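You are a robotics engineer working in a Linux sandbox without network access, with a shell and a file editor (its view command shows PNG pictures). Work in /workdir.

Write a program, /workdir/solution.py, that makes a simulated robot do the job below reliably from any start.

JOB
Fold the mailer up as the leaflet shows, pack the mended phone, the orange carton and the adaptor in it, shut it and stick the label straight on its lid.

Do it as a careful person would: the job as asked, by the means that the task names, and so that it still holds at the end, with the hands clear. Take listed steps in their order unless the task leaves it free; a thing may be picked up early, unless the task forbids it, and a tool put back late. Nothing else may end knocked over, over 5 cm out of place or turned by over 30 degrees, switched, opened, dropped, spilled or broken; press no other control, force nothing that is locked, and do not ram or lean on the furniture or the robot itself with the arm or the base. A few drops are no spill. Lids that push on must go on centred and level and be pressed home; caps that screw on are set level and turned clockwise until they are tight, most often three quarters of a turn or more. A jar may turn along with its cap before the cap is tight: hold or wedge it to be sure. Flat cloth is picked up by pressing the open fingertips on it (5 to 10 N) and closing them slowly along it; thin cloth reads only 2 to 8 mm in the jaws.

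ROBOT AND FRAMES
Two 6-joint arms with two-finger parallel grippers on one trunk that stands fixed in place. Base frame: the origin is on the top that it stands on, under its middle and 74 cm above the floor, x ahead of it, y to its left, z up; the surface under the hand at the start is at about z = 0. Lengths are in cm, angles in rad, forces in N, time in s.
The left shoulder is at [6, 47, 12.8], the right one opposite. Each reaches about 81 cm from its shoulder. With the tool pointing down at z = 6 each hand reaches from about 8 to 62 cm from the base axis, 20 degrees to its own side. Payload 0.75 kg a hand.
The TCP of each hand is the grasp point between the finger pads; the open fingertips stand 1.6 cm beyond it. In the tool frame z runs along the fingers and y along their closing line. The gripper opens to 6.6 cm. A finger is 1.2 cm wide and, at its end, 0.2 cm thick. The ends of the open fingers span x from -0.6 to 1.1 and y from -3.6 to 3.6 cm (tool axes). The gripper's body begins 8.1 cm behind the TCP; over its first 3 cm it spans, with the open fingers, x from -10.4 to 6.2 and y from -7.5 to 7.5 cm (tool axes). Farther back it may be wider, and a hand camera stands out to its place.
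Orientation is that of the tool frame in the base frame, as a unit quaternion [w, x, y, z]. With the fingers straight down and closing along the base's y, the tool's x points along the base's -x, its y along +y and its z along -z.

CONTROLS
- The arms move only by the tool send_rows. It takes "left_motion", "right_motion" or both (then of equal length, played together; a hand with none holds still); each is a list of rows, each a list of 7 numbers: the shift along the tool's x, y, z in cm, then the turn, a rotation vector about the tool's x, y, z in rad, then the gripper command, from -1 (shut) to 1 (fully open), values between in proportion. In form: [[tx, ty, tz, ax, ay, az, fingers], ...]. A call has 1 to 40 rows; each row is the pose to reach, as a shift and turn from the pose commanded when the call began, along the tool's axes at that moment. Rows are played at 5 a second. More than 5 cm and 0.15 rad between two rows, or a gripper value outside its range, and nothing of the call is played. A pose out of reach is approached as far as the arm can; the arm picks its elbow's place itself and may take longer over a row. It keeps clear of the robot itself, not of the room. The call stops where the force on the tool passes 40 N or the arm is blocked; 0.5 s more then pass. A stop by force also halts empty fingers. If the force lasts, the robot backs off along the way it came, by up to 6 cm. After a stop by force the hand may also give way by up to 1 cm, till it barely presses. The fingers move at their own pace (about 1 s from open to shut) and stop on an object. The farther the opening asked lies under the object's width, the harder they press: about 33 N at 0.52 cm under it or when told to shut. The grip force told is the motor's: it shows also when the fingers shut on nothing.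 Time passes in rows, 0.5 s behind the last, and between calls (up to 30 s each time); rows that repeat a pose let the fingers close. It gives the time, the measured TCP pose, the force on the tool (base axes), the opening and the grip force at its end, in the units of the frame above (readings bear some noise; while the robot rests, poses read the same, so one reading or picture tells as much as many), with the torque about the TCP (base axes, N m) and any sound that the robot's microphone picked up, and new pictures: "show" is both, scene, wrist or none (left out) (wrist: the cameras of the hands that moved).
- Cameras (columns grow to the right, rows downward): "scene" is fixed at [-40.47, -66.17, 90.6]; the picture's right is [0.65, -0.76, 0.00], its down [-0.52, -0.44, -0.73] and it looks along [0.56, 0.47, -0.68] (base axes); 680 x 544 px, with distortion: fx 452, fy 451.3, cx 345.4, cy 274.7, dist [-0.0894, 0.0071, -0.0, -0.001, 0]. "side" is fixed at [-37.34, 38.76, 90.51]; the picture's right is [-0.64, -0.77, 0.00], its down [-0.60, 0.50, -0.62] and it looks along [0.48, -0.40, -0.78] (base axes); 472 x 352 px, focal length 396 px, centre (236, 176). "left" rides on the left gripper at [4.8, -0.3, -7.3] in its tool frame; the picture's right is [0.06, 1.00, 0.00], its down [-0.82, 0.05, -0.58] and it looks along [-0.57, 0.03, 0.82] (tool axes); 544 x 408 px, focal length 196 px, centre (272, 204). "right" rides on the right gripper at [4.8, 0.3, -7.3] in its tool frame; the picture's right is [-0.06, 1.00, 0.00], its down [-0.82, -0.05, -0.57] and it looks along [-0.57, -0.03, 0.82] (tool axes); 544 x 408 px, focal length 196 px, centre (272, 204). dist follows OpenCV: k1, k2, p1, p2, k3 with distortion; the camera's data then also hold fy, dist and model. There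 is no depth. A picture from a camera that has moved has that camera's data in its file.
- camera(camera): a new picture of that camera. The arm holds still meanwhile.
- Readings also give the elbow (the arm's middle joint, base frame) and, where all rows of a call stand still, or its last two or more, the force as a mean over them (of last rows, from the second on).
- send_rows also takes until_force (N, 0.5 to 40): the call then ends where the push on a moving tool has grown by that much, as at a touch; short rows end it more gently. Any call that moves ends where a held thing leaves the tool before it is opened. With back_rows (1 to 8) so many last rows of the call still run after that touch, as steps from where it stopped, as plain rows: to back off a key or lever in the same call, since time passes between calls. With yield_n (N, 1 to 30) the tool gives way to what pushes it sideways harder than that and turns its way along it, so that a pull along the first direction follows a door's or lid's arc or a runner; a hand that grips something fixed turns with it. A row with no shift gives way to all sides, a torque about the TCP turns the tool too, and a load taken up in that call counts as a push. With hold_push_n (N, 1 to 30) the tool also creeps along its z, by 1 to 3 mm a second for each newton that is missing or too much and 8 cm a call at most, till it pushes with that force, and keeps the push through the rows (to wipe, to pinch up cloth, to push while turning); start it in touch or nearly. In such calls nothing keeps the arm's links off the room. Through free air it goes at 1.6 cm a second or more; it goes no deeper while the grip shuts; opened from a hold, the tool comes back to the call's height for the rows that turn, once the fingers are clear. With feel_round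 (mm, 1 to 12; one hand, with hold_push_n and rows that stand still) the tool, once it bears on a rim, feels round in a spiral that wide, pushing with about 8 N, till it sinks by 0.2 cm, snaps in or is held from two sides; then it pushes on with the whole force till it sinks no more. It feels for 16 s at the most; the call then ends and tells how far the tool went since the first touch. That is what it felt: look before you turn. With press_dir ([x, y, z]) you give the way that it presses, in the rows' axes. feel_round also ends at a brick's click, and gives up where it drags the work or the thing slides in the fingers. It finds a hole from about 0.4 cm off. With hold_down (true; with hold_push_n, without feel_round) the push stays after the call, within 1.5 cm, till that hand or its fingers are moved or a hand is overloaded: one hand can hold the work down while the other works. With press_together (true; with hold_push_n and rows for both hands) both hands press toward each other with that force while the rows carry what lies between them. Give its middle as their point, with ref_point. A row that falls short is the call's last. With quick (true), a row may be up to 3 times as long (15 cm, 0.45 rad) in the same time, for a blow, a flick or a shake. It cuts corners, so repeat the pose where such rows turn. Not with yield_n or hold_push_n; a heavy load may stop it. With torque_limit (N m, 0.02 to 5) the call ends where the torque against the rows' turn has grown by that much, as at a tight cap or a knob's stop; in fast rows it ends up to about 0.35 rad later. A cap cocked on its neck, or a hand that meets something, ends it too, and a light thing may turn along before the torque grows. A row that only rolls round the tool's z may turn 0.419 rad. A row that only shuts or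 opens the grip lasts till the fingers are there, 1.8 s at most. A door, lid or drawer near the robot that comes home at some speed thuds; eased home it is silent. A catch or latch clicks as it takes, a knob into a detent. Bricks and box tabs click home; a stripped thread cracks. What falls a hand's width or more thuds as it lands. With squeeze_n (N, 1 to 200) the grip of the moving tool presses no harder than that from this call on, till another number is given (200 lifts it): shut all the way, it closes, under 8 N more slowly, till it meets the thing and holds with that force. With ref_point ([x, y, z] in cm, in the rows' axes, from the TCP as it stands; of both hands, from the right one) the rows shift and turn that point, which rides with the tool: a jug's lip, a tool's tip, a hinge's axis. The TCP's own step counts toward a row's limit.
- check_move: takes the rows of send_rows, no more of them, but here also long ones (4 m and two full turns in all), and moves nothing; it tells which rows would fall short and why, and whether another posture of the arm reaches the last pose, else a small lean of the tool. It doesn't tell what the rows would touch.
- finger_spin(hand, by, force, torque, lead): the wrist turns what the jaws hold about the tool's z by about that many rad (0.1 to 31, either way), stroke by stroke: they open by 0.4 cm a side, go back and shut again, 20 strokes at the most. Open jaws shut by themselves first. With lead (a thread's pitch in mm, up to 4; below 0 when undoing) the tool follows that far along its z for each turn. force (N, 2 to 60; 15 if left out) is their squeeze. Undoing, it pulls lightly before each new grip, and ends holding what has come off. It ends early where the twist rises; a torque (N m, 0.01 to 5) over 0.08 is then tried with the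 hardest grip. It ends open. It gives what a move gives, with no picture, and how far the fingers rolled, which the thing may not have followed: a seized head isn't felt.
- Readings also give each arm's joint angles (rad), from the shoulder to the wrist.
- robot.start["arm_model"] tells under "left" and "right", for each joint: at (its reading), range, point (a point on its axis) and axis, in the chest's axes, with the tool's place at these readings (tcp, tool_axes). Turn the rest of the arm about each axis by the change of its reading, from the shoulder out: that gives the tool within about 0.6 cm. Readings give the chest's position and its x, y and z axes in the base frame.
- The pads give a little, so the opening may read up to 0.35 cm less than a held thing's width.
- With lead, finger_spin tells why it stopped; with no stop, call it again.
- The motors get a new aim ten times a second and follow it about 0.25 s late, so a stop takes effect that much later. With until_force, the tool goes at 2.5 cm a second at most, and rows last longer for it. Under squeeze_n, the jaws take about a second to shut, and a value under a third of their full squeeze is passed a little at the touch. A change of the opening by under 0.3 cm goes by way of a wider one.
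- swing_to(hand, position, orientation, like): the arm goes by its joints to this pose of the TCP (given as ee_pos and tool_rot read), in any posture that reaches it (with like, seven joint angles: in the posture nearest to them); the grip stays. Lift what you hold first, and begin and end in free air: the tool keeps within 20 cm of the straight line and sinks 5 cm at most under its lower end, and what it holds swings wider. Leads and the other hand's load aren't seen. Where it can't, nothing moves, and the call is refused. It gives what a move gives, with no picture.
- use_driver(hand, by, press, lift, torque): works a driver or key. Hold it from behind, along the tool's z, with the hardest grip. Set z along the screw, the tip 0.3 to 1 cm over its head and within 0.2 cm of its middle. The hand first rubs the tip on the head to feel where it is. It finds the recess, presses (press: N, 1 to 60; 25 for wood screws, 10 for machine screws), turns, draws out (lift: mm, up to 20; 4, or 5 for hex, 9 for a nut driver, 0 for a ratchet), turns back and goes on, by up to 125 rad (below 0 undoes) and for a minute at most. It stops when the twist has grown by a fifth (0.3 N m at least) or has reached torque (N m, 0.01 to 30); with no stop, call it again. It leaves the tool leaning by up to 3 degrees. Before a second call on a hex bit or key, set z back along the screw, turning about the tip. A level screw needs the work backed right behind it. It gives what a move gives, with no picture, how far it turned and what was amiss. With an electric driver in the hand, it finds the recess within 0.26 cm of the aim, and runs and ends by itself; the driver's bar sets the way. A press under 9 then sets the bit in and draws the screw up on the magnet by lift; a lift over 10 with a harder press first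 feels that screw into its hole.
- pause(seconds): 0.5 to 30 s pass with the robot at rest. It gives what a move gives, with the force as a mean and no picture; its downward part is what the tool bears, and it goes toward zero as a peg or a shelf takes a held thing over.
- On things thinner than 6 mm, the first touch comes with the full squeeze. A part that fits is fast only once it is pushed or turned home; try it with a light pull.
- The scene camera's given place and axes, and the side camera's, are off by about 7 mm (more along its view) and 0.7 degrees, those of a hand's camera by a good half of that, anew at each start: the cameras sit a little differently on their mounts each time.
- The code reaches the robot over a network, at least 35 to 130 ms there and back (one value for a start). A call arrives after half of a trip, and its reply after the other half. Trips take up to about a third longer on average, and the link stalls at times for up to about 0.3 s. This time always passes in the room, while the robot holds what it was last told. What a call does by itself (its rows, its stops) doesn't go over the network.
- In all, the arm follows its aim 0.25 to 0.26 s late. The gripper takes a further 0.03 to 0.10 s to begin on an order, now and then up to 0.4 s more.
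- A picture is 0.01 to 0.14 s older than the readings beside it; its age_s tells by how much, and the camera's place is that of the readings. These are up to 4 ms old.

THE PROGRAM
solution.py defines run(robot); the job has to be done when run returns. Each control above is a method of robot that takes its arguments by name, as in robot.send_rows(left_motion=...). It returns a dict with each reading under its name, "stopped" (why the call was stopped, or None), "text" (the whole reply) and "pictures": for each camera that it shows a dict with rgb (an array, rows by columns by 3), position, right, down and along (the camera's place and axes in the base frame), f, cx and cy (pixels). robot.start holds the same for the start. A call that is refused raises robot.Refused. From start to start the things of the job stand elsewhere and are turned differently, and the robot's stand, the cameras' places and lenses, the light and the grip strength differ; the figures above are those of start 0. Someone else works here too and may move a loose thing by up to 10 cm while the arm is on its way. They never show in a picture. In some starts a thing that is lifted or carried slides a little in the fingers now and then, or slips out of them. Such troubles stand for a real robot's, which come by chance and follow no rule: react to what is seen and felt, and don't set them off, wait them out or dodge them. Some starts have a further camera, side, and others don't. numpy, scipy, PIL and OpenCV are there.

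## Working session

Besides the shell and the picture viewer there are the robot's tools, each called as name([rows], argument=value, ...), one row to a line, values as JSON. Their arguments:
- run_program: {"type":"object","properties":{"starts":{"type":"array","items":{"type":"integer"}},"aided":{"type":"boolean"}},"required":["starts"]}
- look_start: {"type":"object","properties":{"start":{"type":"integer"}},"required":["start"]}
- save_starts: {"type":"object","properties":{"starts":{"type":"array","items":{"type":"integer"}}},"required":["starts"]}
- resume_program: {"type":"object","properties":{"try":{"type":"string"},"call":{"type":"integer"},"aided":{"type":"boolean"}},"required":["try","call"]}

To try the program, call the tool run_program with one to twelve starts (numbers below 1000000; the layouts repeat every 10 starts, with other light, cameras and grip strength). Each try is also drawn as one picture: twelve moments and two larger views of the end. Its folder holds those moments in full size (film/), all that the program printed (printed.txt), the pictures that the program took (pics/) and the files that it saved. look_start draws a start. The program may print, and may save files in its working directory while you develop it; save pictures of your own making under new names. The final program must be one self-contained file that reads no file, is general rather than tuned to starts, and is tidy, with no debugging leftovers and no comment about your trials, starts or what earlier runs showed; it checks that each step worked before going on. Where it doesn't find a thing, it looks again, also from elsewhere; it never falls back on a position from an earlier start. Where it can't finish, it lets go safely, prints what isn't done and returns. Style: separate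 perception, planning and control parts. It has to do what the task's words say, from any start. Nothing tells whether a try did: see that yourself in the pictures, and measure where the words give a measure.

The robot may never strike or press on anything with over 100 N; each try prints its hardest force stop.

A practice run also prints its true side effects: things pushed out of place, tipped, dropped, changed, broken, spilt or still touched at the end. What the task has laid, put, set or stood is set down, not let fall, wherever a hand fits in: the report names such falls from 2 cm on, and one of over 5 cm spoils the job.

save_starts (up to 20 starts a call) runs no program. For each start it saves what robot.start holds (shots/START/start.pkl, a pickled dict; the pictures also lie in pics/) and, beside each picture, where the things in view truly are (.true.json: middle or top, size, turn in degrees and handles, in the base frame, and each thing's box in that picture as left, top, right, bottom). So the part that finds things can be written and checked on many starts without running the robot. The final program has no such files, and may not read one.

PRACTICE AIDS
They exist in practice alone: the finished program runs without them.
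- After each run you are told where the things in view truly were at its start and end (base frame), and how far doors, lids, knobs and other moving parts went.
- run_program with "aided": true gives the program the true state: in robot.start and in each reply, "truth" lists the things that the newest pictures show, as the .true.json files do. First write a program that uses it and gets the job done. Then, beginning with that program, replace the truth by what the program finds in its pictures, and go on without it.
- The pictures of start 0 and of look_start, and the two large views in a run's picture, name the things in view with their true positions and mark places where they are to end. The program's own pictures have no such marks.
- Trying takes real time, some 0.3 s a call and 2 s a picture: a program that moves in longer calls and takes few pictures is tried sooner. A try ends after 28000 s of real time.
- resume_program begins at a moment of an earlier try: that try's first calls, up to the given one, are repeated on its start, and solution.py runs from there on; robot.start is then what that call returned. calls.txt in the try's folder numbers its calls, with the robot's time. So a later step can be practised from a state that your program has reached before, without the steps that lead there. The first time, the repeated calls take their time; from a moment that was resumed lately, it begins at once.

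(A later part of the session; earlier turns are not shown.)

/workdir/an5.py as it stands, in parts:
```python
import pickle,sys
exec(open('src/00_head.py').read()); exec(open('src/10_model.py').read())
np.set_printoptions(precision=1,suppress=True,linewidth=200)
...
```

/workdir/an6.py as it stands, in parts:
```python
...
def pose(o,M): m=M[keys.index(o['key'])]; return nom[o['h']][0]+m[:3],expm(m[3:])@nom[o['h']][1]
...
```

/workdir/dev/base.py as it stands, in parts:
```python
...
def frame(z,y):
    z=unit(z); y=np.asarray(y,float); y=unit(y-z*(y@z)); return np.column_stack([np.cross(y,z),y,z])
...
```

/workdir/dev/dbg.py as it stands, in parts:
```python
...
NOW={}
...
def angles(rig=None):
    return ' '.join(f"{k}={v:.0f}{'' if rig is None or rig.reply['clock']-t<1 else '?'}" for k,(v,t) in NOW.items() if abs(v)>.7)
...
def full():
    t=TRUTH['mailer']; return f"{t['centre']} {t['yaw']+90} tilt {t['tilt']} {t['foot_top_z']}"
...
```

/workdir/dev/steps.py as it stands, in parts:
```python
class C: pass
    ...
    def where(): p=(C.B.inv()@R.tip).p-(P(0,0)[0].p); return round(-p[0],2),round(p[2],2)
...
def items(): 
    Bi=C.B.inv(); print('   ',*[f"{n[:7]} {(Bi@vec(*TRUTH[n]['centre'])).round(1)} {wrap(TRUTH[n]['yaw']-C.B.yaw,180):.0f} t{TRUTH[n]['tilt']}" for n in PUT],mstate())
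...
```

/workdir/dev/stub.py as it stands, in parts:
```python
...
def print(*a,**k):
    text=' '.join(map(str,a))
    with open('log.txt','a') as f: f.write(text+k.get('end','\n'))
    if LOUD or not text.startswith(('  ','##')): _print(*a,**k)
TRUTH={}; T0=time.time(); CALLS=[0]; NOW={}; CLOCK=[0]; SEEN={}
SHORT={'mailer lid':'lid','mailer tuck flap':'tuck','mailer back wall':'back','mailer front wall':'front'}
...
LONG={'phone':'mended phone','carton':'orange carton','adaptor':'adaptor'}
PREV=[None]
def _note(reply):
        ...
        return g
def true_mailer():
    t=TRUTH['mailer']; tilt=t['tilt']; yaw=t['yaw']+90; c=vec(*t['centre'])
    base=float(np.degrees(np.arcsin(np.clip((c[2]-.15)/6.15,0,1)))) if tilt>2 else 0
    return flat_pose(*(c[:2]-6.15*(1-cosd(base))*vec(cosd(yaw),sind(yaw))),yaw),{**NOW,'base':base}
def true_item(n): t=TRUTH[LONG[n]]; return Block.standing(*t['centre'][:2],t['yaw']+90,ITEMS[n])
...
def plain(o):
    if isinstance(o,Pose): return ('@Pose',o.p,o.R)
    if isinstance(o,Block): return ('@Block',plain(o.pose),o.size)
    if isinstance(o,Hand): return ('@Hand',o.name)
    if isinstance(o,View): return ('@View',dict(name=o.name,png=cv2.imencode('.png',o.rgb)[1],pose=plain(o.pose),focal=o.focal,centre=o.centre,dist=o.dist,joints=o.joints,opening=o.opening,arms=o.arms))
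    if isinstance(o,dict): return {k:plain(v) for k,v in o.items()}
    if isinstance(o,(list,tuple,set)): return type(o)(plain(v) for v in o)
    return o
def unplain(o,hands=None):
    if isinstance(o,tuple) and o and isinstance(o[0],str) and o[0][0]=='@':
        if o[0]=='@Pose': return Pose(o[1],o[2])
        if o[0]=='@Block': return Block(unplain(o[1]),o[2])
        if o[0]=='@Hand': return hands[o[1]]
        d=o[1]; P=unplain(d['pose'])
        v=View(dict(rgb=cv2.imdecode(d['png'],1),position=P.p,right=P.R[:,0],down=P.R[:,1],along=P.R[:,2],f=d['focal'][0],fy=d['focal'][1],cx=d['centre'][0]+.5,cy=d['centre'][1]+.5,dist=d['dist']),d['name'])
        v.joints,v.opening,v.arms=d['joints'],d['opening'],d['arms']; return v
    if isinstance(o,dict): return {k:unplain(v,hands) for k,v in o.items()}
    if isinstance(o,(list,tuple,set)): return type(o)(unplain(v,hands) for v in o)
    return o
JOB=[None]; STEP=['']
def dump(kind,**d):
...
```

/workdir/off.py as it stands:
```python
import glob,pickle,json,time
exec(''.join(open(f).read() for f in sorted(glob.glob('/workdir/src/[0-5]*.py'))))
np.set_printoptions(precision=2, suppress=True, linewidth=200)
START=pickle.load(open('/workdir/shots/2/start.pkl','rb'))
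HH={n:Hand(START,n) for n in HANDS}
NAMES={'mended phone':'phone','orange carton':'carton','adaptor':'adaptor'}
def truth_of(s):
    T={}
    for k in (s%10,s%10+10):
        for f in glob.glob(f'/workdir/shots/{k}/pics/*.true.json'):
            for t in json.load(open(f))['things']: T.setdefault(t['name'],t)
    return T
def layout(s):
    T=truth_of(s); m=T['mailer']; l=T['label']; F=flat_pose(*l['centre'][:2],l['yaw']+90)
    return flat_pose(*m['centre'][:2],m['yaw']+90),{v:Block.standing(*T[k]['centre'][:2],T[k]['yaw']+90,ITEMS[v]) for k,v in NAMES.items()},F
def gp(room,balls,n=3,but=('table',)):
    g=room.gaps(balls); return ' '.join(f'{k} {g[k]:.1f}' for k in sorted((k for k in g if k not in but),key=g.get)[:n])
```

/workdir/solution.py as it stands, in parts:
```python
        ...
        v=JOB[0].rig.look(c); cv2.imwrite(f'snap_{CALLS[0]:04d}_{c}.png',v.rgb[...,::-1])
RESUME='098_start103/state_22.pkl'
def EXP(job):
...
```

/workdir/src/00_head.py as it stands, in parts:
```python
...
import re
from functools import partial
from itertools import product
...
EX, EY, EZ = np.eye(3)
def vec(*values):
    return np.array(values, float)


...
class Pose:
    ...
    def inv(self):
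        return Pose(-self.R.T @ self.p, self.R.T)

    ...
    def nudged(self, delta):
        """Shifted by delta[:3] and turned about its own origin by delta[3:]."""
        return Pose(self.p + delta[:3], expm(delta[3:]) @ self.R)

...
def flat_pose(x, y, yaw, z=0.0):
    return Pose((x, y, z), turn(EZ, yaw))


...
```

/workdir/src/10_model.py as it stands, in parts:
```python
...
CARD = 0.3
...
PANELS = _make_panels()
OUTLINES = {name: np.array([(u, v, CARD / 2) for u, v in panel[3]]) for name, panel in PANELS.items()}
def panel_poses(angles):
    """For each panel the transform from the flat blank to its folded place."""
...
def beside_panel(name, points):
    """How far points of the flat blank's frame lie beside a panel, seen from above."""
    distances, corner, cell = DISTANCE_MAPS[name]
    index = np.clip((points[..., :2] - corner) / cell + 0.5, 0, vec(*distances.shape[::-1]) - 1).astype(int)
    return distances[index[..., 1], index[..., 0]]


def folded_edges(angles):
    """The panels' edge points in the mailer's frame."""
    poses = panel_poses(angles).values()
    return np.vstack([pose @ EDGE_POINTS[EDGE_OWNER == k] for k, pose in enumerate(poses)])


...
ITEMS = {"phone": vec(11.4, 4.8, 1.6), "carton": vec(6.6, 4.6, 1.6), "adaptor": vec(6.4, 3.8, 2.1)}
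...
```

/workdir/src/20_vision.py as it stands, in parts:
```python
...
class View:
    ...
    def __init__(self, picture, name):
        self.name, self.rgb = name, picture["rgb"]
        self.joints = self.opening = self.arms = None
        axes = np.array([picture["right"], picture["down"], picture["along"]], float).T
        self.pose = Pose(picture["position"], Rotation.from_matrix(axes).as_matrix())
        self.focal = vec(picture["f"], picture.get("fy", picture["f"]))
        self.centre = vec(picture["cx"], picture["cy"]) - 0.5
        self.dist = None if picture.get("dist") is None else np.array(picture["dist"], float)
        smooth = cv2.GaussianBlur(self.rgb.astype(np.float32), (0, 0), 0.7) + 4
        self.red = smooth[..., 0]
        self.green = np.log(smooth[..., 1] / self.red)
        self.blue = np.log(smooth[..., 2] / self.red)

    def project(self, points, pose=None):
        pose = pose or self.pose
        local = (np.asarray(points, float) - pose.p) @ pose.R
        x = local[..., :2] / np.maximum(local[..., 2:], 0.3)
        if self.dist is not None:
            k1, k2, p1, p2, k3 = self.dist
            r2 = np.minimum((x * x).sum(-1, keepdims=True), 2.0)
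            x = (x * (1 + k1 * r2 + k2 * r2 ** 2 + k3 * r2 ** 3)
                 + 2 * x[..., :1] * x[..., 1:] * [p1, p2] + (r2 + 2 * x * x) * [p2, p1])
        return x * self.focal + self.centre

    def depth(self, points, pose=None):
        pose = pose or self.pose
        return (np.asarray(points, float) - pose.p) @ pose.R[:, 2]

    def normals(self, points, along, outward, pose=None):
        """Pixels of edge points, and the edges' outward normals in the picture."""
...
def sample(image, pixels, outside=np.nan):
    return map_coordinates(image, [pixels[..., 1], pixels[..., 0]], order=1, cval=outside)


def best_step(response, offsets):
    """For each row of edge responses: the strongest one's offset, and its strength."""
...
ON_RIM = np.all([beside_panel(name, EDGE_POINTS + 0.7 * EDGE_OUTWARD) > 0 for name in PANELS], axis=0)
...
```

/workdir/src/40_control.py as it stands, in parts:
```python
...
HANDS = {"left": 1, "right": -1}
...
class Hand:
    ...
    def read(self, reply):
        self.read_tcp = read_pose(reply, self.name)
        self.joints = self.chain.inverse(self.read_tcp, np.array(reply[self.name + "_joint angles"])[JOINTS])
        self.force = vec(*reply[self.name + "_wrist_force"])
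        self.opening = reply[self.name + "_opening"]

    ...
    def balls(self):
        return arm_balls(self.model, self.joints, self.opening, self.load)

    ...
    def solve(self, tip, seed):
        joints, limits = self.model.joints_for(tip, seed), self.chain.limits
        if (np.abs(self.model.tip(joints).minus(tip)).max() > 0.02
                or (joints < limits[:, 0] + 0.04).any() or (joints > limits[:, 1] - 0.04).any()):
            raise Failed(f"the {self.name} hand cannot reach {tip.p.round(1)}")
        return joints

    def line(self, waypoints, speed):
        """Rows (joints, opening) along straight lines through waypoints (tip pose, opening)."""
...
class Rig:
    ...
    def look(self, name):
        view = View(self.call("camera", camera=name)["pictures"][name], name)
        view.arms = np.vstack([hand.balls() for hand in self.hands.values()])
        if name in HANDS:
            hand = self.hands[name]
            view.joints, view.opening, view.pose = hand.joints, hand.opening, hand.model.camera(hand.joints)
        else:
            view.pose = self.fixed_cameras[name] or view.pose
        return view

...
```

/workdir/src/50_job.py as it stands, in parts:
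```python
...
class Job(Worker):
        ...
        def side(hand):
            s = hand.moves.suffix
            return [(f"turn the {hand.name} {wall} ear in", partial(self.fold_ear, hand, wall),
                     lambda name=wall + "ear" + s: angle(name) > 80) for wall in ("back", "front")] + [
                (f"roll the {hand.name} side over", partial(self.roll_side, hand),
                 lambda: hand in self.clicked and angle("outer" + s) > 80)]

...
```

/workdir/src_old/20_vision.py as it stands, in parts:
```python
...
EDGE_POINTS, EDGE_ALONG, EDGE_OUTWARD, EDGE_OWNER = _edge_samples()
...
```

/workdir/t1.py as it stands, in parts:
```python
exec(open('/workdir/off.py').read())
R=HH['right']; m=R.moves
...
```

View /workdir/pics/a.png

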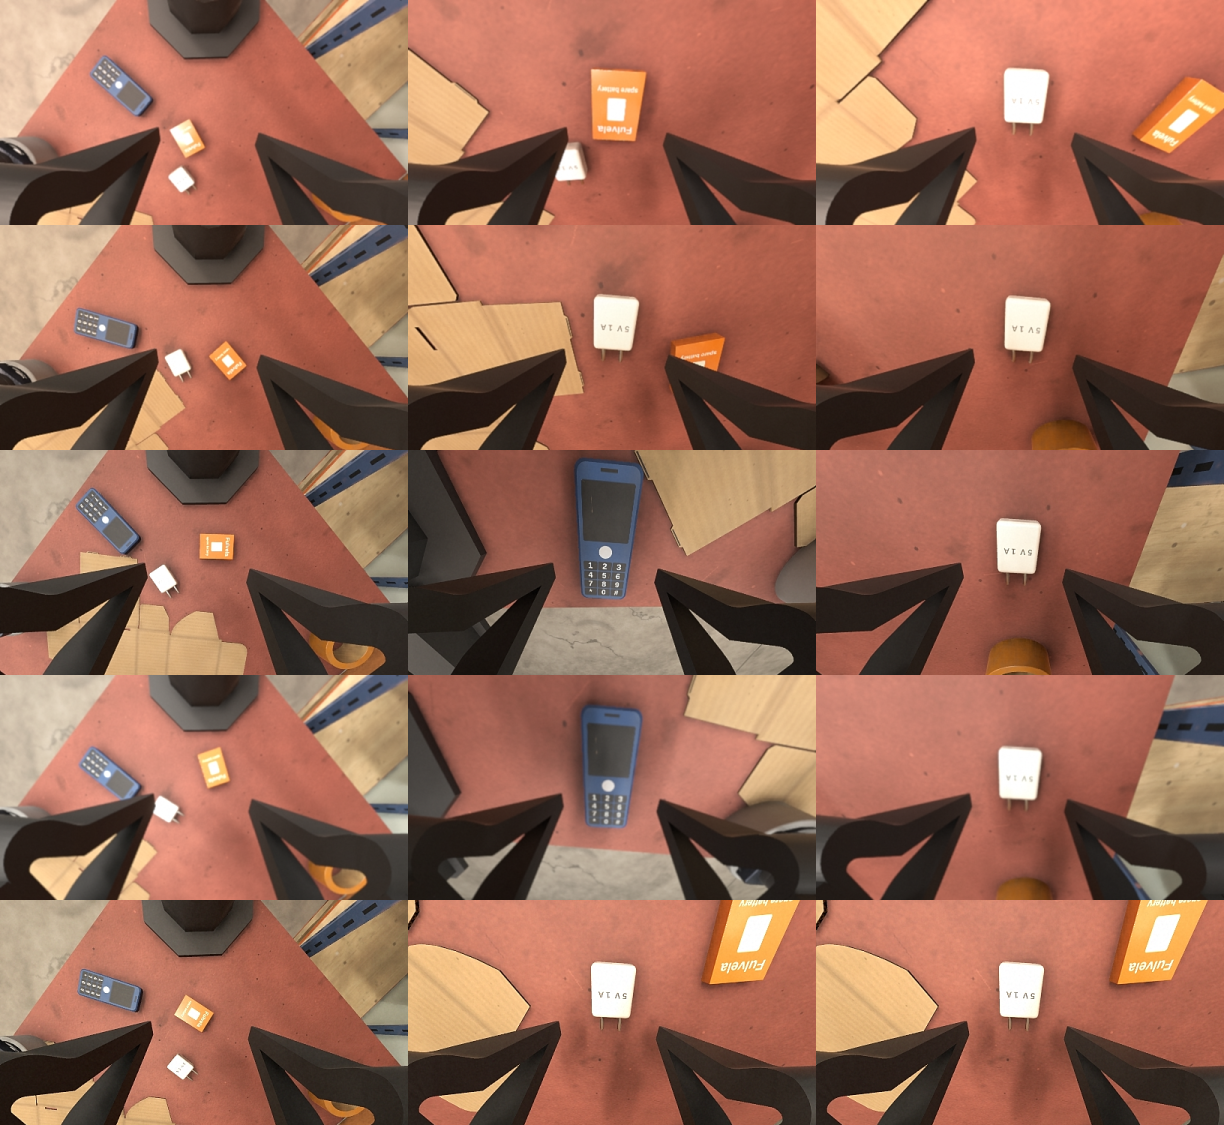

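```bash
cd /workdir; cat > offv.py <<'E'
exec(open('/workdir/off.py').read())
_s=open('/workdir/dev/stub.py').read(); exec(_s[_s.index('SHORT={'):_s.index('PREV=[None]')]); exec(_s[_s.index('def true_mailer'):_s.index('JOB=[None]')])
def load(f):
    global TRUTH,NOW
    d=unplain(pickle.load(open(f,'rb'))); TRUTH,NOW=d['truth'],d['now']; return d
def obs(pattern,kind='*'): return sorted(glob.glob(f'/workdir/runs/{pattern}/obs_*_{kind}.pkl'))
def tag(f): return f.split('/')[-2].replace('_start','_')+':'+f.split('/')[-1][4:8]
E
cat > /tmp/c1.py <<'E'
exec(open('/workdir/offv.py').read())
for f in obs('098*','itemphone')+obs('0[78]*','itemphone'):
    d=load(f)
    if len(d['views'])<2: continue
    for v in d['views']:
        out=[]
        def col(P):
            px=v.project(P); g=sample(v.green,px); b=sample(v.blue,px); r=sample(v.red,px); return np.array([np.nanmedian(r),np.nanmedian(g),np.nanmedian(b)])
        B={n:true_item(n) for n in ITEMS}
        T=col(np.array([(x,y,0) for x in range(10,45,3) for y in range(28,45,3)]))
        P=true_mailer()[0]; C=col(P@np.array([(u,w,.3) for u in range(-4,22,2) for w in range(-7,8,2)]))
        s=f'{tag(f)} {v.name:5} T {T[0]:.0f} {T[1]:.2f} {T[2]:.2f} | card {C[0]:.0f} {C[1]-T[1]:.2f} {C[2]-T[2]:.2f}'
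        for n,pts in (('phone',[(x,y) for x in(-5,-2,1,4) for y in(-2,2)]),('carton',[(x,y) for x in(-1,0,1) for y in(-1.6,1.6)]),('adaptor',[(x,y) for x in(-.7,.7) for y in(-1,1)])):
            c=col(B[n].pose@np.array([(x,y,ITEMS[n][2]/2) for x,y in pts])); s+=f' | {n[0]} {c[0]:.0f} {c[1]-T[1]:.2f} {c[2]-T[2]:.2f}'
        if v.name=='left' or '098' in f and v.name=='scene': print(s)
E
python3 /tmp/c1.py 2>/dev/null; python3 -c "
import json,glob
for t in json.load(open(glob.glob('/workdir/shots/2/pics/*side.true.json')[0]))['things']:
    if t['name'] in('adaptor','label feeder','label'): print(t)"
```

```text
{'name': 'adaptor', 'centre': [27.7, 23.9, 1.1], 'size': [3.8, 6.4, 2.1], 'yaw': -108.0, 'tilt': 0, 'foot_top_z': [0.0, 2.1], 'box': [180, 125, 196, 136]}
{'name': 'label', 'centre': [24.0, -46.6, 7.5], 'size': [6.0, 9.0, 0.0], 'yaw': -78.0, 'tilt': 0, 'foot_top_z': [7.4, 7.6], 'box': [283, 244, 320, 280]}
```

```bash
cd /workdir; python3 /tmp/c1.py 2>&1 | tail -30
```

```text
Traceback (most recent call last):
  File "/tmp/c1.py", line 1, in <module>
    exec(open('/workdir/offv.py').read())
    ~~~~^^^^^^^^^^^^^^^^^^^^^^^^^^^^^^^^^
  File "<string>", line 2, in <module>
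ValueError: substring not found
```

```bash
cd /workdir; sed -i "s/_s.index('JOB=\[None\]')/_s.index('JOB=[None]')/; s/_s.index('PREV=\[None\]')/_s.index('PREV=[None]')/" offv.py; python3 - <<'E'
s=open('/workdir/offv.py').read()
s=s.replace("_s=open('/workdir/dev/stub.py').read(); exec(_s[_s.index('SHORT={'):_s.index('PREV=[None]')]); exec(_s[_s.index('def true_mailer'):_s.index('JOB=[None]')])","STUB=open('/workdir/dev/stub.py').read(); exec(STUB[STUB.index('SHORT={'):STUB.index('PREV=[None]')]); exec(STUB[STUB.index('def true_mailer'):STUB.index('JOB=[None]')])")
open('/workdir/offv.py','w').write(s)
E
python3 /tmp/c1.py 2>&1 | tail -30
```

```text
098_101:0038 scene T 158 -0.61 -0.83 | card 213 0.35 0.20 | p 73 0.68 1.06 | c 258 0.06 -0.68 | a 241 0.52 0.64
098_101:0038 left  T 192 -0.55 -0.73 | card 247 0.30 0.14 | p 139 0.52 0.78 | c 259 0.35 0.17 | a 259 0.54 0.72
098_103:0038 scene T 146 -0.62 -0.85 | card 200 0.31 0.14 | p 86 0.60 0.96 | c 252 -0.03 -0.73 | a 245 0.52 0.61
098_103:0038 left  T 178 -0.53 -0.74 | card 229 0.28 0.12 | p 133 0.49 0.77 | c 258 0.08 -0.45 | a 259 0.53 0.74
098_106:0038 scene T 124 -0.60 -0.81 | card 162 0.36 0.21 | p 58 0.56 0.84 | c 203 0.02 -0.62 | a 222 0.51 0.62
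098_106:0038 left  T 164 -0.47 -0.64 | card 216 0.26 0.10 | p 122 0.50 0.78 | c 257 0.07 -0.38 | a 259 0.47 0.64
098_107:0038 scene T 123 -0.02 -0.09 | card 254 -0.12 -0.33 | p 109 0.09 0.34 | c 258 -0.18 -0.92 | a 258 0.02 0.09
098_107:0038 left  T 197 -0.44 -0.60 | card 90 0.25 0.12 | p 139 0.47 0.74 | c 259 0.23 -0.17 | a 259 0.44 0.60
098_108:0038 scene T 123 -0.62 -0.87 | card 162 0.37 0.22 | p 55 0.57 0.86 | c 211 0.00 -0.80 | a 210 0.47 0.58
098_108:0038 left  T 172 -0.50 -0.71 | card 213 0.28 0.13 | p 120 0.52 0.78 | c 258 0.17 -0.16 | a 256 0.49 0.69
074_2:0038 left  T 150 -0.55 -0.72 | card 190 0.29 0.13 | p 110 0.54 0.80 | c 256 0.25 0.10 | a 245 0.47 0.56
074_5:0038 left  T 180 -0.48 -0.65 | card 94 0.28 0.14 | p 134 0.50 0.76 | c 249 0.18 -0.11 | a 250 0.47 0.62
075_2:0038 left  T 150 -0.55 -0.72 | card 191 0.29 0.13 | p 109 0.53 0.80 | c 256 0.25 0.10 | a 246 0.46 0.56
075_5:0038 left  T 179 -0.48 -0.64 | card 89 0.27 0.14 | p 132 0.50 0.76 | c 249 0.19 -0.10 | a 248 0.47 0.61
076_2:0038 left  T 151 -0.55 -0.72 | card 191 0.29 0.13 | p 110 0.53 0.79 | c 256 0.25 0.10 | a 247 0.47 0.56
076_5:0038 left  T 180 -0.48 -0.64 | card 98 0.28 0.14 | p 133 0.50 0.76 | c 249 0.18 -0.15 | a 249 0.48 0.62
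089_2:0038 left  T 150 -0.55 -0.72 | card 191 0.29 0.13 | p 109 0.54 0.80 | c 256 0.24 0.08 | a 243 0.46 0.55
089_5:0038 left  T 180 -0.48 -0.65 | card 92 0.28 0.14 | p 133 0.50 0.76 | c 249 0.19 -0.11 | a 249 0.48 0.62
```

```bash
cd /workdir; cat >> offv.py <<'E'
def draw_model(im,v,P,A,col=(0,255,0),k=1):
    for n,p in panel_poses(A).items():
        pts=P@p@OUTLINES[n]
        for a,b in zip(pts,np.roll(pts,-1,0)):
            q=np.linspace(a,b,8); ok=v.depth(q)>1; px=((v.project(q)+.5)*k-.5)
            for i in range(7):
                if ok[i] and ok[i+1]: cv2.line(im,tuple((px[i]*8).astype(int).tolist()),tuple((px[i+1]*8).astype(int).tolist()),col,1,cv2.LINE_AA,3)
def crop(v,im,P,k=1,size=(320,240)):
    if v.name not in HANDS:
        c=v.project(P@vec(3,0,6))*k; h=int(v.focal[0]*30/v.depth(P.p)*k); x,y=int(c[0]),int(c[1]); im=np.pad(im,((400,400),(400,400),(0,0)))[400+y-h*3//4:400+y+h*3//4,400+x-h:400+x+h]
    return cv2.resize(im,size,interpolation=cv2.INTER_AREA if im.shape[1]>size[0] else cv2.INTER_CUBIC)
E
cat > /tmp/c2.py <<'E'
exec(open('/workdir/offv.py').read())
import sys
fs=obs('098_start106','track'); print([tag(f)[-3:] for f in fs])
rows=[]
for i in (9,17,27):
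    d=load(fs[i]); P,A=true_mailer(); print(tag(fs[i]),d['step']); r1=[];r2=[]
    for v in d['views']:
        r1.append(crop(v,v.rgb[...,::-1].copy(),P))
        g=np.clip((v.green+.75)/.75,0,1); b=np.clip((v.blue-v.green+.8)/.9,0,1)
        r2.append(crop(v,cv2.applyColorMap(np.uint8(g*255),cv2.COLORMAP_JET),P))
    rows+=[np.hstack(r1),np.hstack(r2)]
cv2.imwrite('/workdir/pics/a.png',np.vstack(rows))
E
python3 /tmp/c2.py
```

```text
['064', '072', '081', '095', '108', '114', '122', '131', '137', '145', '154', '164', '169', '175', '184', '200', '209', '219', '230', '235', '242', '247', '259', '272', '277', '287', '296', '306', '317', '322', '329', '334', '346', '358', '376', '382', '390', '397', '402', '416', '425', '435', '444', '454', '463', '468', '477', '489', '512', '546']
098_106:0145 fold the front wall
098_106:0219 turn the left front ear in
098_106:0306 turn the right front ear in
```

View /workdir/pics/a.png

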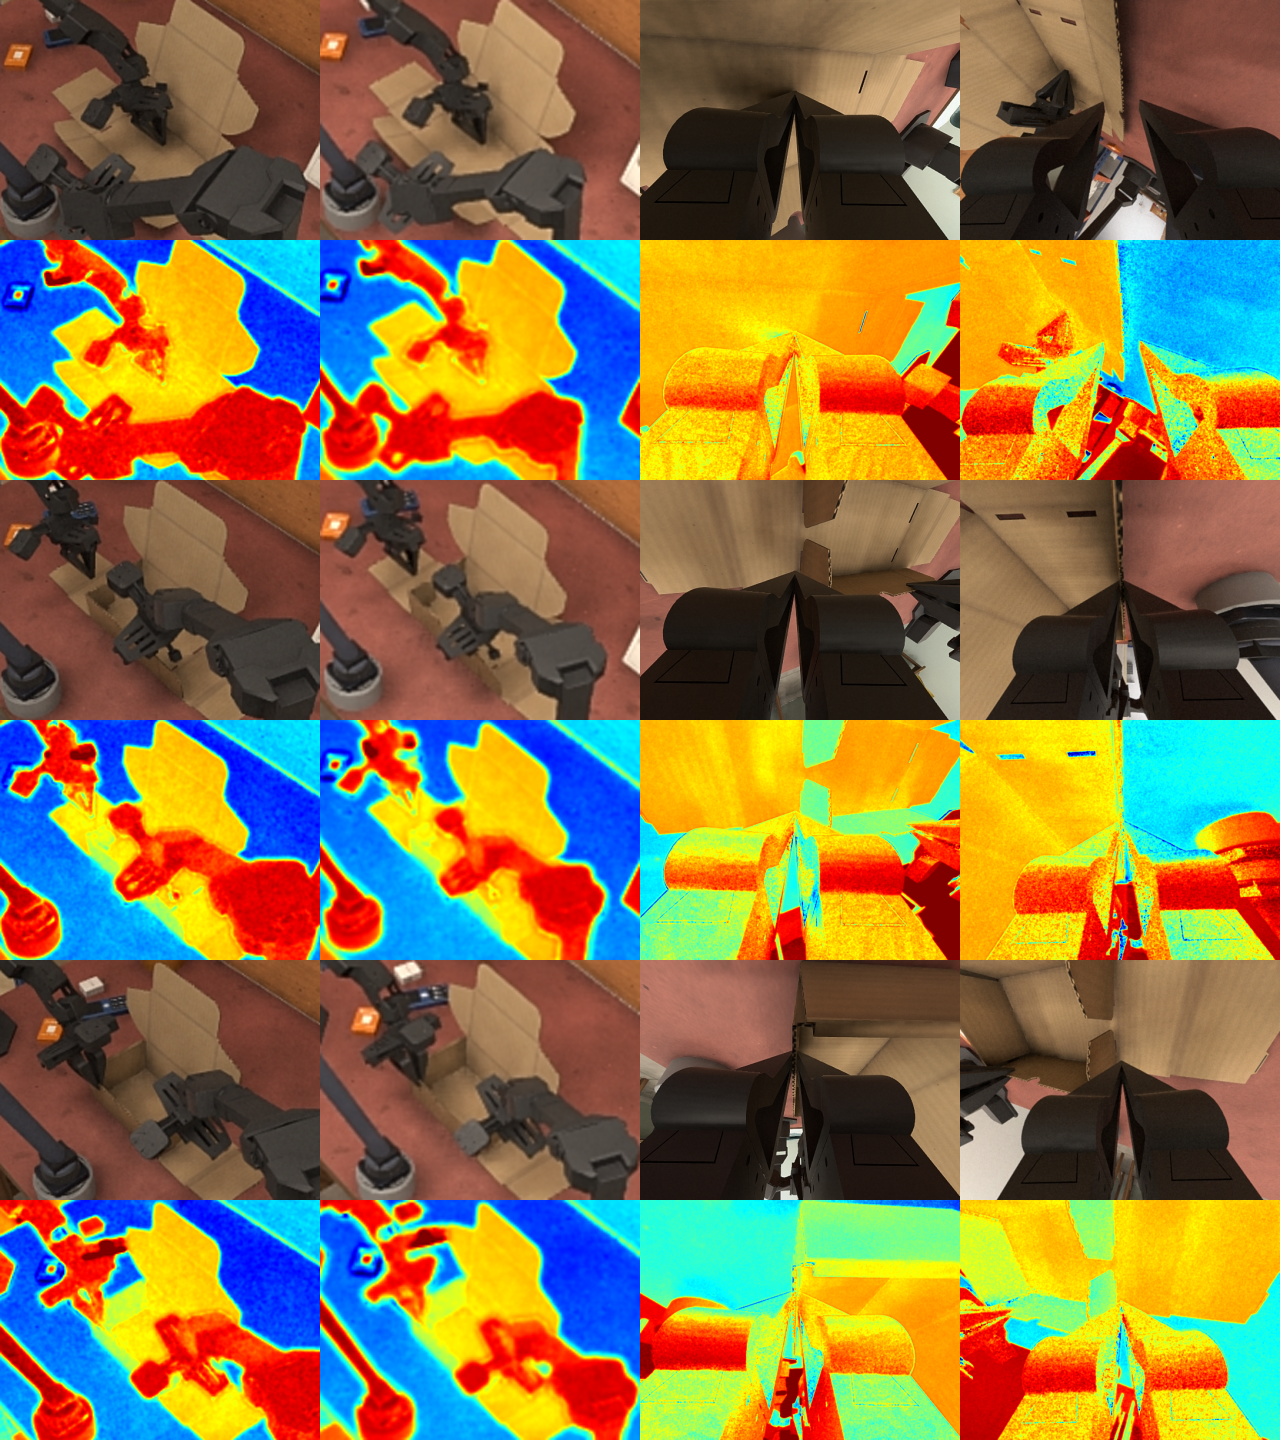

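```bash
cd /workdir; cat > /tmp/c3.py <<'E'
exec(open('/workdir/offv.py').read())
def render(v,P,A,k=1):
    """class image: 1 inner face,2 outer face"""
    H,W=v.red.shape; ys,xs=np.mgrid[0:H:4,0:W:4]; x=(np.c_[xs.ravel(),ys.ravel()]-v.centre)/v.focal
    if v.dist is not None: x=cv2.undistortPoints(x[:,None].astype(np.float64),np.eye(3),v.dist)[:,0]
    rays=np.c_[x,np.ones(len(x))]@v.pose.R.T; best=np.full(len(x),1e9); cls=np.zeros(len(x),int)
    t=-v.pose.p[2]/rays[:,2]; hit=v.pose.p+rays*t[:,None]; ok=(t>0)&(hit[:,0]>3)&(hit[:,0]<55)&(abs(hit[:,1])<35); cls[ok]=3; best[ok]=t[ok]
    t=(59.5-v.pose.p[0])/rays[:,0]; hit=v.pose.p+rays*t[:,None]; ok=(t>0)&(hit[:,2]>2)&(hit[:,2]<25)&(abs(hit[:,1])<35); cls[ok]=4; best[ok]=t[ok]
    for n,p in panel_poses(A).items():
        I=(P@p).inv(); o=I@v.pose.p; r=rays@I.R.T; t=(.15-o[2])/r[:,2]; h=o+r*t[:,None]; ok=(t>0)&(t<best)&(beside_panel(n,np.nan_to_num(h))==0); best[ok]=t[ok]; cls[ok]=1 if o[2]>0 else 2
    u=rays/np.linalg.norm(rays,axis=1,keepdims=True); c=v.arms[:,:3]-v.pose.p; al=u@c.T; d2=(c*c).sum(1)-al**2
    far=np.linalg.norm(c,axis=1)>v.arms[:,3]+1.5
    cls[((d2<(v.arms[:,3]*1.2)**2)&(al>0)&far).any(1)]=0
    cls=cls.reshape(ys.shape); out={}
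    for k in (1,2,3,4):
        m=cv2.erode(np.uint8(cls==k),np.ones((3,3)))>0; m&=v.red[::4,::4]>50
        if m.sum()>30: out[k]=np.c_[v.red[::4,::4][m],v.green[::4,::4][m],(v.green-v.blue)[::4,::4][m]]
    return out
for run in ('098_start101','098_start103','098_start106','098_start107','098_start108','089_start2'):
    acc={}
    for f in obs(run,'track')[4::3]:
        d=load(f); P,A=true_mailer()
        for v in d['views']:
            o=render(v,P,A)
            for k,a in o.items(): acc.setdefault((v.name,k),[]).append(np.median(a,0))
    for cam in ('scene','left','right'):
        s=f'{run[-3:]} {cam:5}'
        for k,n in ((3,'T'),(1,'in'),(2,'out'),(4,'brd')):
            if (cam,k) in acc:
                a=np.array(acc[cam,k]); q=np.percentile(a,[15,85],axis=0); s+=f' | {n} {q[0,0]:.0f}-{q[1,0]:.0f} g{q[0,1]:.2f},{q[1,1]:.2f} y{q[0,2]:.2f},{q[1,2]:.2f}'
        print(s.replace('0.','.'))
E
python3 /tmp/c3.py 2>&1 | grep -v Warn | tail -20
```

```text
101 scene | T 160-168 g-.58,-.56 y.21,.21 | in 197-211 g-.26,-.26 y.36,.37 | brd 181-183 g-.48,-.48 y.58,.58
101 left  | T 173-212 g-.60,-.47 y.17,.21 | in 204-242 g-.26,-.25 y.33,.36 | out 66-66 g-.82,-.82 y.78,.78 | brd 226-226 g-.45,-.45 y.50,.50
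101 right | T 182-195 g-.55,-.53 y.22,.22 | in 230-234 g-.27,-.27 y.38,.39 | brd 209-228 g-.50,-.47 y.58,.60
103 scene | T 150-163 g-.61,-.60 y.23,.23 | in 167-188 g-.32,-.30 y.40,.40 | out 107-176 g-.44,-.36 y.45,.47 | brd 165-168 g-.56,-.55 y.62,.62
103 left  | T 171-208 g-.58,-.47 y.20,.23 | in 126-195 g-.30,-.26 y.39,.41 | out 109-194 g-.46,-.30 y.44,.53 | brd 175-190 g-.48,-.44 y.51,.58
103 right | T 153-198 g-.55,-.48 y.17,.21 | in 171-207 g-.26,-.25 y.35,.38 | out 112-155 g-.41,-.36 y.43,.46 | brd 181-197 g-.48,-.47 y.56,.58
106 scene | T 129-137 g-.55,-.54 y.18,.19 | in 132-158 g-.25,-.24 y.35,.36 | out 133-152 g-.31,-.28 y.40,.41 | brd 143-144 g-.49,-.49 y.56,.57
106 left  | T 156-192 g-.53,-.43 y.15,.18 | in 132-184 g-.23,-.21 y.33,.35 | out 99-167 g-.40,-.25 y.40,.47 | brd 171-195 g-.43,-.39 y.48,.54
106 right | T 121-172 g-.52,-.47 y.16,.19 | in 142-172 g-.25,-.23 y.35,.36 | out 92-126 g-.38,-.33 y.42,.45 | brd 163-180 g-.46,-.44 y.53,.56
107 scene | T 194-203 g-.44,-.43 y.11,.11 | in 203-239 g-.16,-.14 y.28,.28 | out 123-155 g-.27,-.24 y.32,.34 | brd 212-213 g-.39,-.38 y.48,.48
107 left  | T 180-205 g-.51,-.42 y.13,.16 | in 150-220 g-.21,-.19 y.31,.33 | out 102-145 g-.43,-.26 y.37,.50 | brd 182-204 g-.45,-.40 y.47,.53
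107 right | T 140-174 g-.49,-.44 y.11,.13 | in 153-193 g-.22,-.20 y.29,.31 | out 98-138 g-.35,-.28 y.37,.40 | brd 155-172 g-.45,-.43 y.49,.51
108 scene | T 128-134 g-.57,-.56 y.22,.22 | in 144-158 g-.26,-.25 y.38,.39 | brd 141-143 g-.51,-.51 y.60,.61
108 left  | T 158-204 g-.55,-.44 y.18,.22 | in 186-226 g-.23,-.22 y.35,.38 | out 86-161 g-.56,-.33 y.47,.74 | brd 198-198 g-.38,-.38 y.47,.47
108 right | T 145-178 g-.51,-.46 y.19,.20 | in 146-189 g-.24,-.22 y.37,.39 | out 96-96 g-.38,-.38 y.43,.43 | brd 172-172 g-.44,-.44 y.56,.56
rt2 scene | T 121-127 g-.58,-.56 y.19,.20 | in 136-150 g-.27,-.26 y.36,.36 | brd 137-140 g-.51,-.51 y.57,.58
rt2 left  | T 154-176 g-.59,-.49 y.16,.19 | in 149-181 g-.28,-.26 y.35,.36 | out 106-115 g-.44,-.43 y.45,.50 | brd 153-182 g-.51,-.45 y.49,.57
rt2 right | T 137-176 g-.56,-.47 y.14,.17 | in 153-188 g-.26,-.24 y.32,.34 | out 84-119 g-.40,-.32 y.40,.43 | brd 196-196 g-.45,-.45 y.50,.50
```

```bash
cd /workdir; python3 - <<'E'
p='src/20_vision.py'; s=open(p).read()
s=s.replace('''        self.joints = self.opening = self.arms = None
''','''        self.joints = self.opening = None
''')
s=s.replace('''    def project(self, points, pose=None):''','''    @cached_property
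    def not_red(self):
        """Near 0 on the red table and near 1 on all else, be it card, robot or thing."""
        return np.clip((2 * self.green - self.blue + 0.32) / 0.34, 0, 1)

    @cached_property
    def table(self):
        return (self.not_red < 0.45) & (self.red > 50)

    @cached_property
    def yellow(self):
        """log(green / blue), more than the table's."""
        yellow = self.green - self.blue
        return yellow - (np.median(yellow[self.table]) if self.table.sum() > 2000 else 0.18)

    @cached_property
    def card(self):
        return (self.not_red > 0.6) & (self.yellow > 0.08) & (self.red > 55)

    def project(self, points, pose=None):''',1)
open(p,'w').write(s)
p='src/00_head.py'; s=open(p).read()
s=s.replace("from functools import partial","from functools import cached_property, partial")
open(p,'w').write(s)
p='src/40_control.py'; s=open(p).read()
s=s.replace("        view.arms = np.vstack([hand.balls() for hand in self.hands.values()])\n","")
open(p,'w').write(s)
p='dev/stub.py'; s=open(p).read()
s=s.replace(",arms=o.arms","").replace("v.joints,v.opening,v.arms=d['joints'],d['opening'],d['arms']","v.joints,v.opening=d['joints'],d['opening']")
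open(p,'w').write(s)
E
cat > src/25_track.py <<'E'


# ---- the mailer, in any state of folding ----

TABLE_CORNERS = np.array([(-3, -60, 0), (56, -60, 0), (56, 58, 0), (-3, 58, 0)], float)
NAMES = list(PANELS)


def lineage(name):
    return [name] + lineage(PANELS[name][0]) if name else []


# Which panels a crease carries, and for each edge point the panel next to it in the flat blank.
CARRIES = np.array([[crease in lineage(name) for name in NAMES] for crease in NAMES])
EDGE_PROBES = EDGE_POINTS + 0.7 * EDGE_OUTWARD
EDGE_NEIGHBOUR = np.argmin([beside_panel(name, EDGE_PROBES) for name in NAMES], axis=0)


def fill_outline(image, view, points, scale):
    """Paints a flat polygon, given by many points on its outline."""
    pixels = view.project(points[view.depth(points) > 0.5])
    if len(pixels) > 2:
        cv2.fillPoly(image, [(((pixels + 0.5) / scale - 0.5) * 8).astype(np.int32)], 1, shift=3)


class Silhouette:
    """A small picture of where a view shows card (+) and where it shows the table (-), in cm² a pixel."""

    def __init__(self, view):
        self.view = view
        self.scale, self.area = (4, 0.08) if view.name in HANDS else (2, 0.25)
        height, width = view.red.shape
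        before_table = np.zeros((height, width), np.uint8)
        rim = np.linspace(TABLE_CORNERS, np.roll(TABLE_CORNERS, -1, 0), 150, axis=1).reshape(-1, 3)
        fill_outline(before_table, view, rim, 1)
        evidence = (view.card & (view.yellow < 0.5)) * np.float32(before_table) - view.table
        self.evidence = self.area * cv2.resize(evidence, (width // self.scale, height // self.scale), interpolation=cv2.INTER_AREA)

    def covered(self, edges):
        mask = np.zeros(self.evidence.shape, np.uint8)
        for points in np.split(edges, np.flatnonzero(np.diff(EDGE_OWNER)) + 1):
            fill_outline(mask, self.view, points, self.scale)
        return mask

    def score(self, edges):
        return self.evidence[self.covered(edges) > 0].sum()

    def misfit(self, edges):
        """The area that is clearly not as these edges say."""
        mask, margin = self.covered(edges), np.ones((3, 3))
        return (np.maximum(-self.evidence, 0)[cv2.erode(mask, margin) > 0].sum()
                + np.maximum(cv2.erode(self.evidence, margin), 0)[cv2.dilate(mask, margin) == 0].sum())


class Shape:
    """The mailer's edges and creases in the base frame."""

    def __init__(self, pose, angles):
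        self.poses = [pose @ panel for panel in panel_poses(angles).values()]
        self.turns, self.shifts = np.array([p.R for p in self.poses]), np.array([p.p for p in self.poses])
        self.points = self.carry(EDGE_POINTS, EDGE_OWNER)
        self.along, self.outward = (self.carry(v, EDGE_OWNER) - self.shifts[EDGE_OWNER] for v in (EDGE_ALONG, EDGE_OUTWARD))
        self.across = self.turns[EDGE_OWNER, :, 2]

    def carry(self, points, panels):
        return np.einsum("nij,nj->ni", self.turns[panels], points) + self.shifts[panels]

    def visible(self, eye):
        """Which edge points are neither on a flat crease nor behind a panel."""
        seen = ON_RIM | (np.linalg.norm(self.carry(EDGE_PROBES, EDGE_NEIGHBOUR) - self.carry(EDGE_PROBES, EDGE_OWNER), axis=1) > 0.3)
        for name, pose in zip(NAMES, self.poses):
            start, ends = pose.inv() @ eye - CARD / 2 * EZ, pose.inv() @ self.points - CARD / 2 * EZ
            behind = ends[:, 2] * np.sign(start[2]) < -0.1
            hits = start + (ends[behind] - start) * (start[2] / (start[2] - ends[behind, 2]))[:, None]
            seen[behind] &= beside_panel(name, hits) > 0
        return seen

    def motions(self):
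        """How each edge point moves for a degree more in each crease."""
        creases = [(pose @ vec(*point, CARD / 2), pose.R @ vec(*axis, 0)) for pose, (_, point, axis, _) in zip(self.poses, PANELS.values())]
        return np.array([np.radians(np.cross(axis, self.points - point)) * carries[EDGE_OWNER, None]
                         for (point, axis), carries in zip(creases, CARRIES)])


def match_edges(view, camera, shape, reach):
    """Looks for the mailer's edges within `reach` cm of where they should be.

    Gives the numbers of the points found, the direction in which each tells
    something, how far off it is that way, and its trust.
    """
    chosen = np.flatnonzero(shape.visible(camera.p) & (view.depth(shape.points, camera) > 3))
    points, along, outward, across = (v[chosen] for v in (shape.points, shape.along, shape.outward, shape.across))
    rays = points - camera.p
    way = np.cross(along, rays)
    way *= (np.sign((way * outward).sum(1)) / np.linalg.norm(way, axis=1))[:, None]
    points = points + across * CARD / 2 * np.sign((way * across).sum(1))[:, None]
    pixels, normal = view.normals(points, along, way, camera)
    per_cm = ((view.project(points + 0.05 * way, camera) - pixels) * normal).sum(1) / 0.05
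    pitch = np.maximum(0.5, per_cm * reach / 24)
    steps = np.arange(-30, 31)
    line = pixels[:, None] + normal[:, None] * (pitch[:, None] * steps)[..., None]
    not_red, light = sample(view.not_red, line, 0), np.log(sample(view.red, line, 1))
    card, table = sample(np.float32(view.card), line, 0) > 0.5, sample(np.float32(view.table), line, 0) > 0.5
    outline = (not_red[:, 4:-8] - not_red[:, 8:-4]) * (card[:, :-12] & table[:, 12:])
    shading = np.minimum(np.abs(light[:, 4:-8] - light[:, 8:-4]), 0.3) * (card[:, :-12] & card[:, 12:])
    near = np.exp(-0.5 * (pitch[:, None] * steps[6:-6] / np.maximum(per_cm * reach, 2)[:, None]) ** 4)
    step, strength = best_step(np.maximum(outline, shading) * near, steps[6:-6])
    trust = np.where((outline * near).max(1, initial=0) > 0.2, 1.0, 0.3) * (strength > 0.08) / (0.1 ** 2 + (0.6 / per_cm) ** 2)
    keep = (trust > 0) & (np.linalg.norm(np.cross(along, rays), axis=1) > 0.3 * np.linalg.norm(rays, axis=1))
    return chosen[keep], way[keep], (step * pitch / per_cm)[keep], trust[keep]


def fit_shape(views, pose, angles, spreads, reaches=(1.5, 1.0, 0.6, 0.4, 0.3)):
    """Pose and angles that fit the pictures' edges best. Each camera may be a little off, too."""
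    camera_spreads = [np.repeat((0.12, 0.004) if view.name in HANDS else (0.06, 0.0005), 3) for view in views]
    prior = np.diag(np.concatenate([(1.5, 1.5, 0.1, 0.01, 0.01, 0.08), [spreads[name] for name in NAMES], *camera_spreads]) ** -2.0)
    start, count = np.array([angles.get(name, 0.0) for name in NAMES]), 6 + len(NAMES)
    x = np.zeros(len(prior))
    for reach in reaches:
        place = pose.nudged(x[:6])
        shape = Shape(place, dict(zip(NAMES, start + x[6:count])))
        motions, rows = shape.motions(), []
        for k, view in enumerate(views):
            own = slice(count + 6 * k, count + 6 * k + 6)
            camera = view.pose.nudged(x[own])
            found, way, off, trust = match_edges(view, camera, shape, reach)
            jac = np.zeros((len(found), len(x)))
            jac[:, :6] = np.c_[way, np.cross(shape.points[found] - place.p, way)]
            jac[:, 6:count] = np.einsum("kni,ni->nk", motions[:, found], way)
            jac[:, own] = -np.c_[way, np.cross(shape.points[found] - camera.p, way)]
            rows.append((jac, off, trust))
        jac, off, trust = (np.concatenate(column) for column in zip(*rows))
        step = np.zeros(len(x))
        for tolerance in (reach, 0.6 * reach, 0.4 * reach, 0.4 * reach):
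            weight = 0.3 * trust / (1 + ((off - jac @ step) / tolerance) ** 2) ** 2 / (1 + (reach / 0.6) ** 2)
            step = np.linalg.solve(jac.T @ (jac * weight[:, None]) + prior, jac.T @ (weight * off) - prior @ x)
        x += step
    place = pose.nudged(x[:6])
    return flat_pose(*place.p[:2], place.yaw), dict(zip(NAMES, start + x[6:count]))


class Mailer:
    """Where the mailer is and how it is folded."""

    def __init__(self):
        self.pose, self.angles = None, {}

    def score(self, silhouettes, pose=None, **angles):
        edges = (pose or self.pose) @ folded_edges({**self.angles, **angles})
        return sum(silhouette.score(edges) for silhouette in silhouettes)

    def misfit(self, silhouettes):
        edges = self.pose @ folded_edges(self.angles)
        return np.mean([each.misfit(edges) for each in silhouettes if each.view.name not in HANDS])

    def sweep(self, silhouettes, name, low, high):
        """Takes another angle for a panel where that explains the pictures clearly better."""
        now = self.angles.get(name, 0.0)
        self.angles[name] = max([now, *np.arange(low, high, 5.0)], key=lambda angle: self.score(
            silhouettes, **{name: angle}) - min(abs(angle - now) / 4, 8))

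    def refine(self, views, loose=()):
        spreads = {name: 10 if name in loose else 2.5 for name in NAMES}
        self.pose, self.angles = fit_shape(views, self.pose, self.angles, spreads)

    def track(self, views, expected):
        """Follows the mailer over a move that should have left the `expected` angles."""
        silhouettes = [Silhouette(view) for view in views]
        before = {name: self.angles.get(name, 0.0) for name in expected}
        self.angles.update(expected)
        self.refine(views, expected)
        for name in sorted(expected, key=NAMES.index):
            self.sweep(silhouettes, name, min(before[name], expected[name]) - 10, max(before[name], expected[name]) + 20)
        self.refine(views, expected)
        return self.misfit(silhouettes)
E
cat > /tmp/e1.py <<'E'
exec(open('/workdir/offv.py').read())
import sys
from multiprocessing import Pool
cv2.setNumThreads(1)
def seq(a):
    run,cams=a; out=[]; M=None
    for f in obs(run,'track')+[]:
        d=load(f); P,A=true_mailer(); views=[v for v in d['views'] if v.name in cams]
        if M is None: M=Mailer(); M.__dict__.update(d['mailer'])
        else:
            # changes the job made to the prior since the last observation
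            M.pose=M.pose@last[0].inv()@d['mailer']['pose']
            for k,x in d['mailer']['angles'].items():
                if abs(x-last[1].get(k,0))>.01: M.angles[k]=x
        t=time.time(); q=M.track(views,*d['args']); t=time.time()-t; last=(P,A)
        e=(P.inv()@M.pose); bad={k:round(M.angles[k]-x) for k,x in A.items() if abs(M.angles[k]-x)>THR and d['age'].get([n for n,s in SHORT.items() if s==k][0] if k!='base' else 'mailer',99)<4}
        out.append((tag(f),d['step'][:18],e.p[:2],e.yaw,bad,q,t))
        if np.linalg.norm(e.p[:2])>1.5 or any(abs(x)>25 for x in bad.values()): M.pose,M.angles=P,dict(A)
    return out
THR=7
cams=sys.argv[1].split(',')
with Pool(2) as p: R=p.map(seq,[(r,cams) for r in sys.argv[2:]],1)
for out in R:
    for t,s,e,y,bad,q,dt in out:
        if np.linalg.norm(e)>.35 or abs(y)>1.6 or bad or q>QT if (QT:=12) else 0: print(t[4:],s,e.round(1),round(y,1),' '.join(f'{k}{x:+d}' for k,x in bad.items()),'q',round(q))
    E=np.array([[*o[2],o[3],o[5],o[6]] for o in out]); print('==',out[0][0],len(out),'median',np.median(E,0),'mad',np.median(abs(E[:,:3]),0))
E
export OMP_NUM_THREADS=1 OPENBLAS_NUM_THREADS=1; time python3 /tmp/e1.py scene,side,left,right 098_start103 098_start106 2>&1 | tail -50
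```

```text
multiprocessing.pool.RemoteTraceback: 
"""
Traceback (most recent call last):
  File "/tmp/e1.py", line 15, in seq
    t=time.time(); q=M.track(views,*d['args']); t=time.time()-t; last=(P,A)
                     ~~~~~~~^^^^^^^^^^^^^^^^^^
  File "<string>", line 774, in track
  File "<string>", line 767, in refine
  File "<string>", line 729, in fit_shape
  File "<string>", line 694, in match_edges
  File "<string>", line 678, in visible
  File "<string>", line 201, in beside_panel
KeyError: 'mended phone'
"""

The above exception was the direct cause of the following exception:

Traceback (most recent call last):
  File "/tmp/e1.py", line 22, in <module>
    with Pool(2) as p: R=p.map(seq,[(r,cams) for r in sys.argv[2:]],1)
                         ~~~~~^^^^^^^^^^^^^^^^^^^^^^^^^^^^^^^^^^^^^^^^
KeyError: 'mended phone'
real	0m0.445s
user	0m0.374s
sys	0m0.108s
```

```bash
cd /workdir; sed -i 's/^NAMES={/INAMES={/; s/in NAMES.items()/in INAMES.items()/' off.py; export OMP_NUM_THREADS=1 OPENBLAS_NUM_THREADS=1; time python3 /tmp/e1.py scene,side,left,right 098_start103 098_start106 2>&1 | tail -50
```

```text
103:0237 roll the left side [ 0.1 -0.1] 0.0 innerL+8 topL-7 q 5
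103:0336 roll the right sid [ 0.1 -0.1] 0.3 frontearR+7 q 4
103:0348 fold the right win [ 0.2 -0.1] 0.4 frontearR+7 q 4
103:0366 fold the left wing [ 0.2 -0.2] -0.3 frontearR+7 q 5
103:0372 fold the tuck flap [ 0.2 -0.2] -0.4 frontearR+7 q 5
103:0380 fold the tuck flap [ 0.3 -0.2] 0.0 frontearR+7 q 4
103:0387 bring the mailer t [ 0.2 -0.2] 0.3 frontearR+7 q 5
103:0392 bring the mailer t [ 0.2 -0.1] -0.1 frontearR+7 q 5
103:0467 shut the lid [ 0.3 -0.3] -0.5 lid-9 q 4
103:0479 stick the label on [ 0.3 -0.2] -1.0 lid-8 q 4
103:0537 stick the label on [ 0.2 -0.1] -0.5 lid-10 q 4
== 098_103:0054 50 median [ 0.18 -0.12 -0.16  4.64  0.36] mad [0.18 0.12 0.29]
106:0072 bring the mailer t [0.3 0.2] -0.3  q 8
106:0081 lift the front edg [0.3 0.2] -0.2  q 7
106:0095 lift the front edg [0.4 0.1] -0.5  q 7
106:0108 crease the front w [0.4 0. ] -0.7  q 7
106:0114 fold the back wall [0.3 0.3] -1.0  q 8
106:0122 fold the back wall [0.4 0.1] -0.7  q 8
106:0131 fold the back wall [0.3 0.3] -0.6  q 8
106:0137 fold the front wal [0.3 0.3] -0.6  q 8
106:0145 fold the front wal [0.3 0.2] -0.6  q 7
106:0154 fold the front wal [0.3 0.2] -0.3  q 7
106:0247 roll the left side [-0.2  0. ] 0.2 innerL+8 q 7
106:0277 bring the mailer t [0.4 0.1] -0.5  q 8
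106:0287 turn the right bac [0.5 0.1] -0.3  q 7
106:0317 roll the right sid [0.4 0.1] -0.2  q 7
106:0329 roll the right sid [0.4 0.1] 0.0  q 8
106:0376 fold the left wing [0.4 0.1] 0.4  q 7
106:0382 fold the tuck flap [0.4 0.1] 0.0  q 8
106:0397 bring the mailer t [0.4 0.2] -0.6  q 8
106:0454 pack the adaptor [0.3 0.1] -1.0  q 7
106:0463 pack the adaptor [0.4 0.1] -1.2  q 7
106:0468 shut the lid [0.5 0.2] -1.2  q 9
106:0477 shut the lid [ 0.2 -0.1] 0.2 lid-7 q 7
106:0489 stick the label on [0.2 0.5] -0.1 lid-8 q 8
106:0512 stick the label on [0.2 1.2] 0.1 lid-9 outerL+8 q 8
106:0546 stick the label on [0.4 0.4] -0.1 lid-10 q 7
== 098_106:0064 50 median [ 0.31  0.11 -0.33  7.31  0.38] mad [0.31 0.11 0.34]
real	0m20.124s
user	0m39.230s
sys	0m0.195s
```

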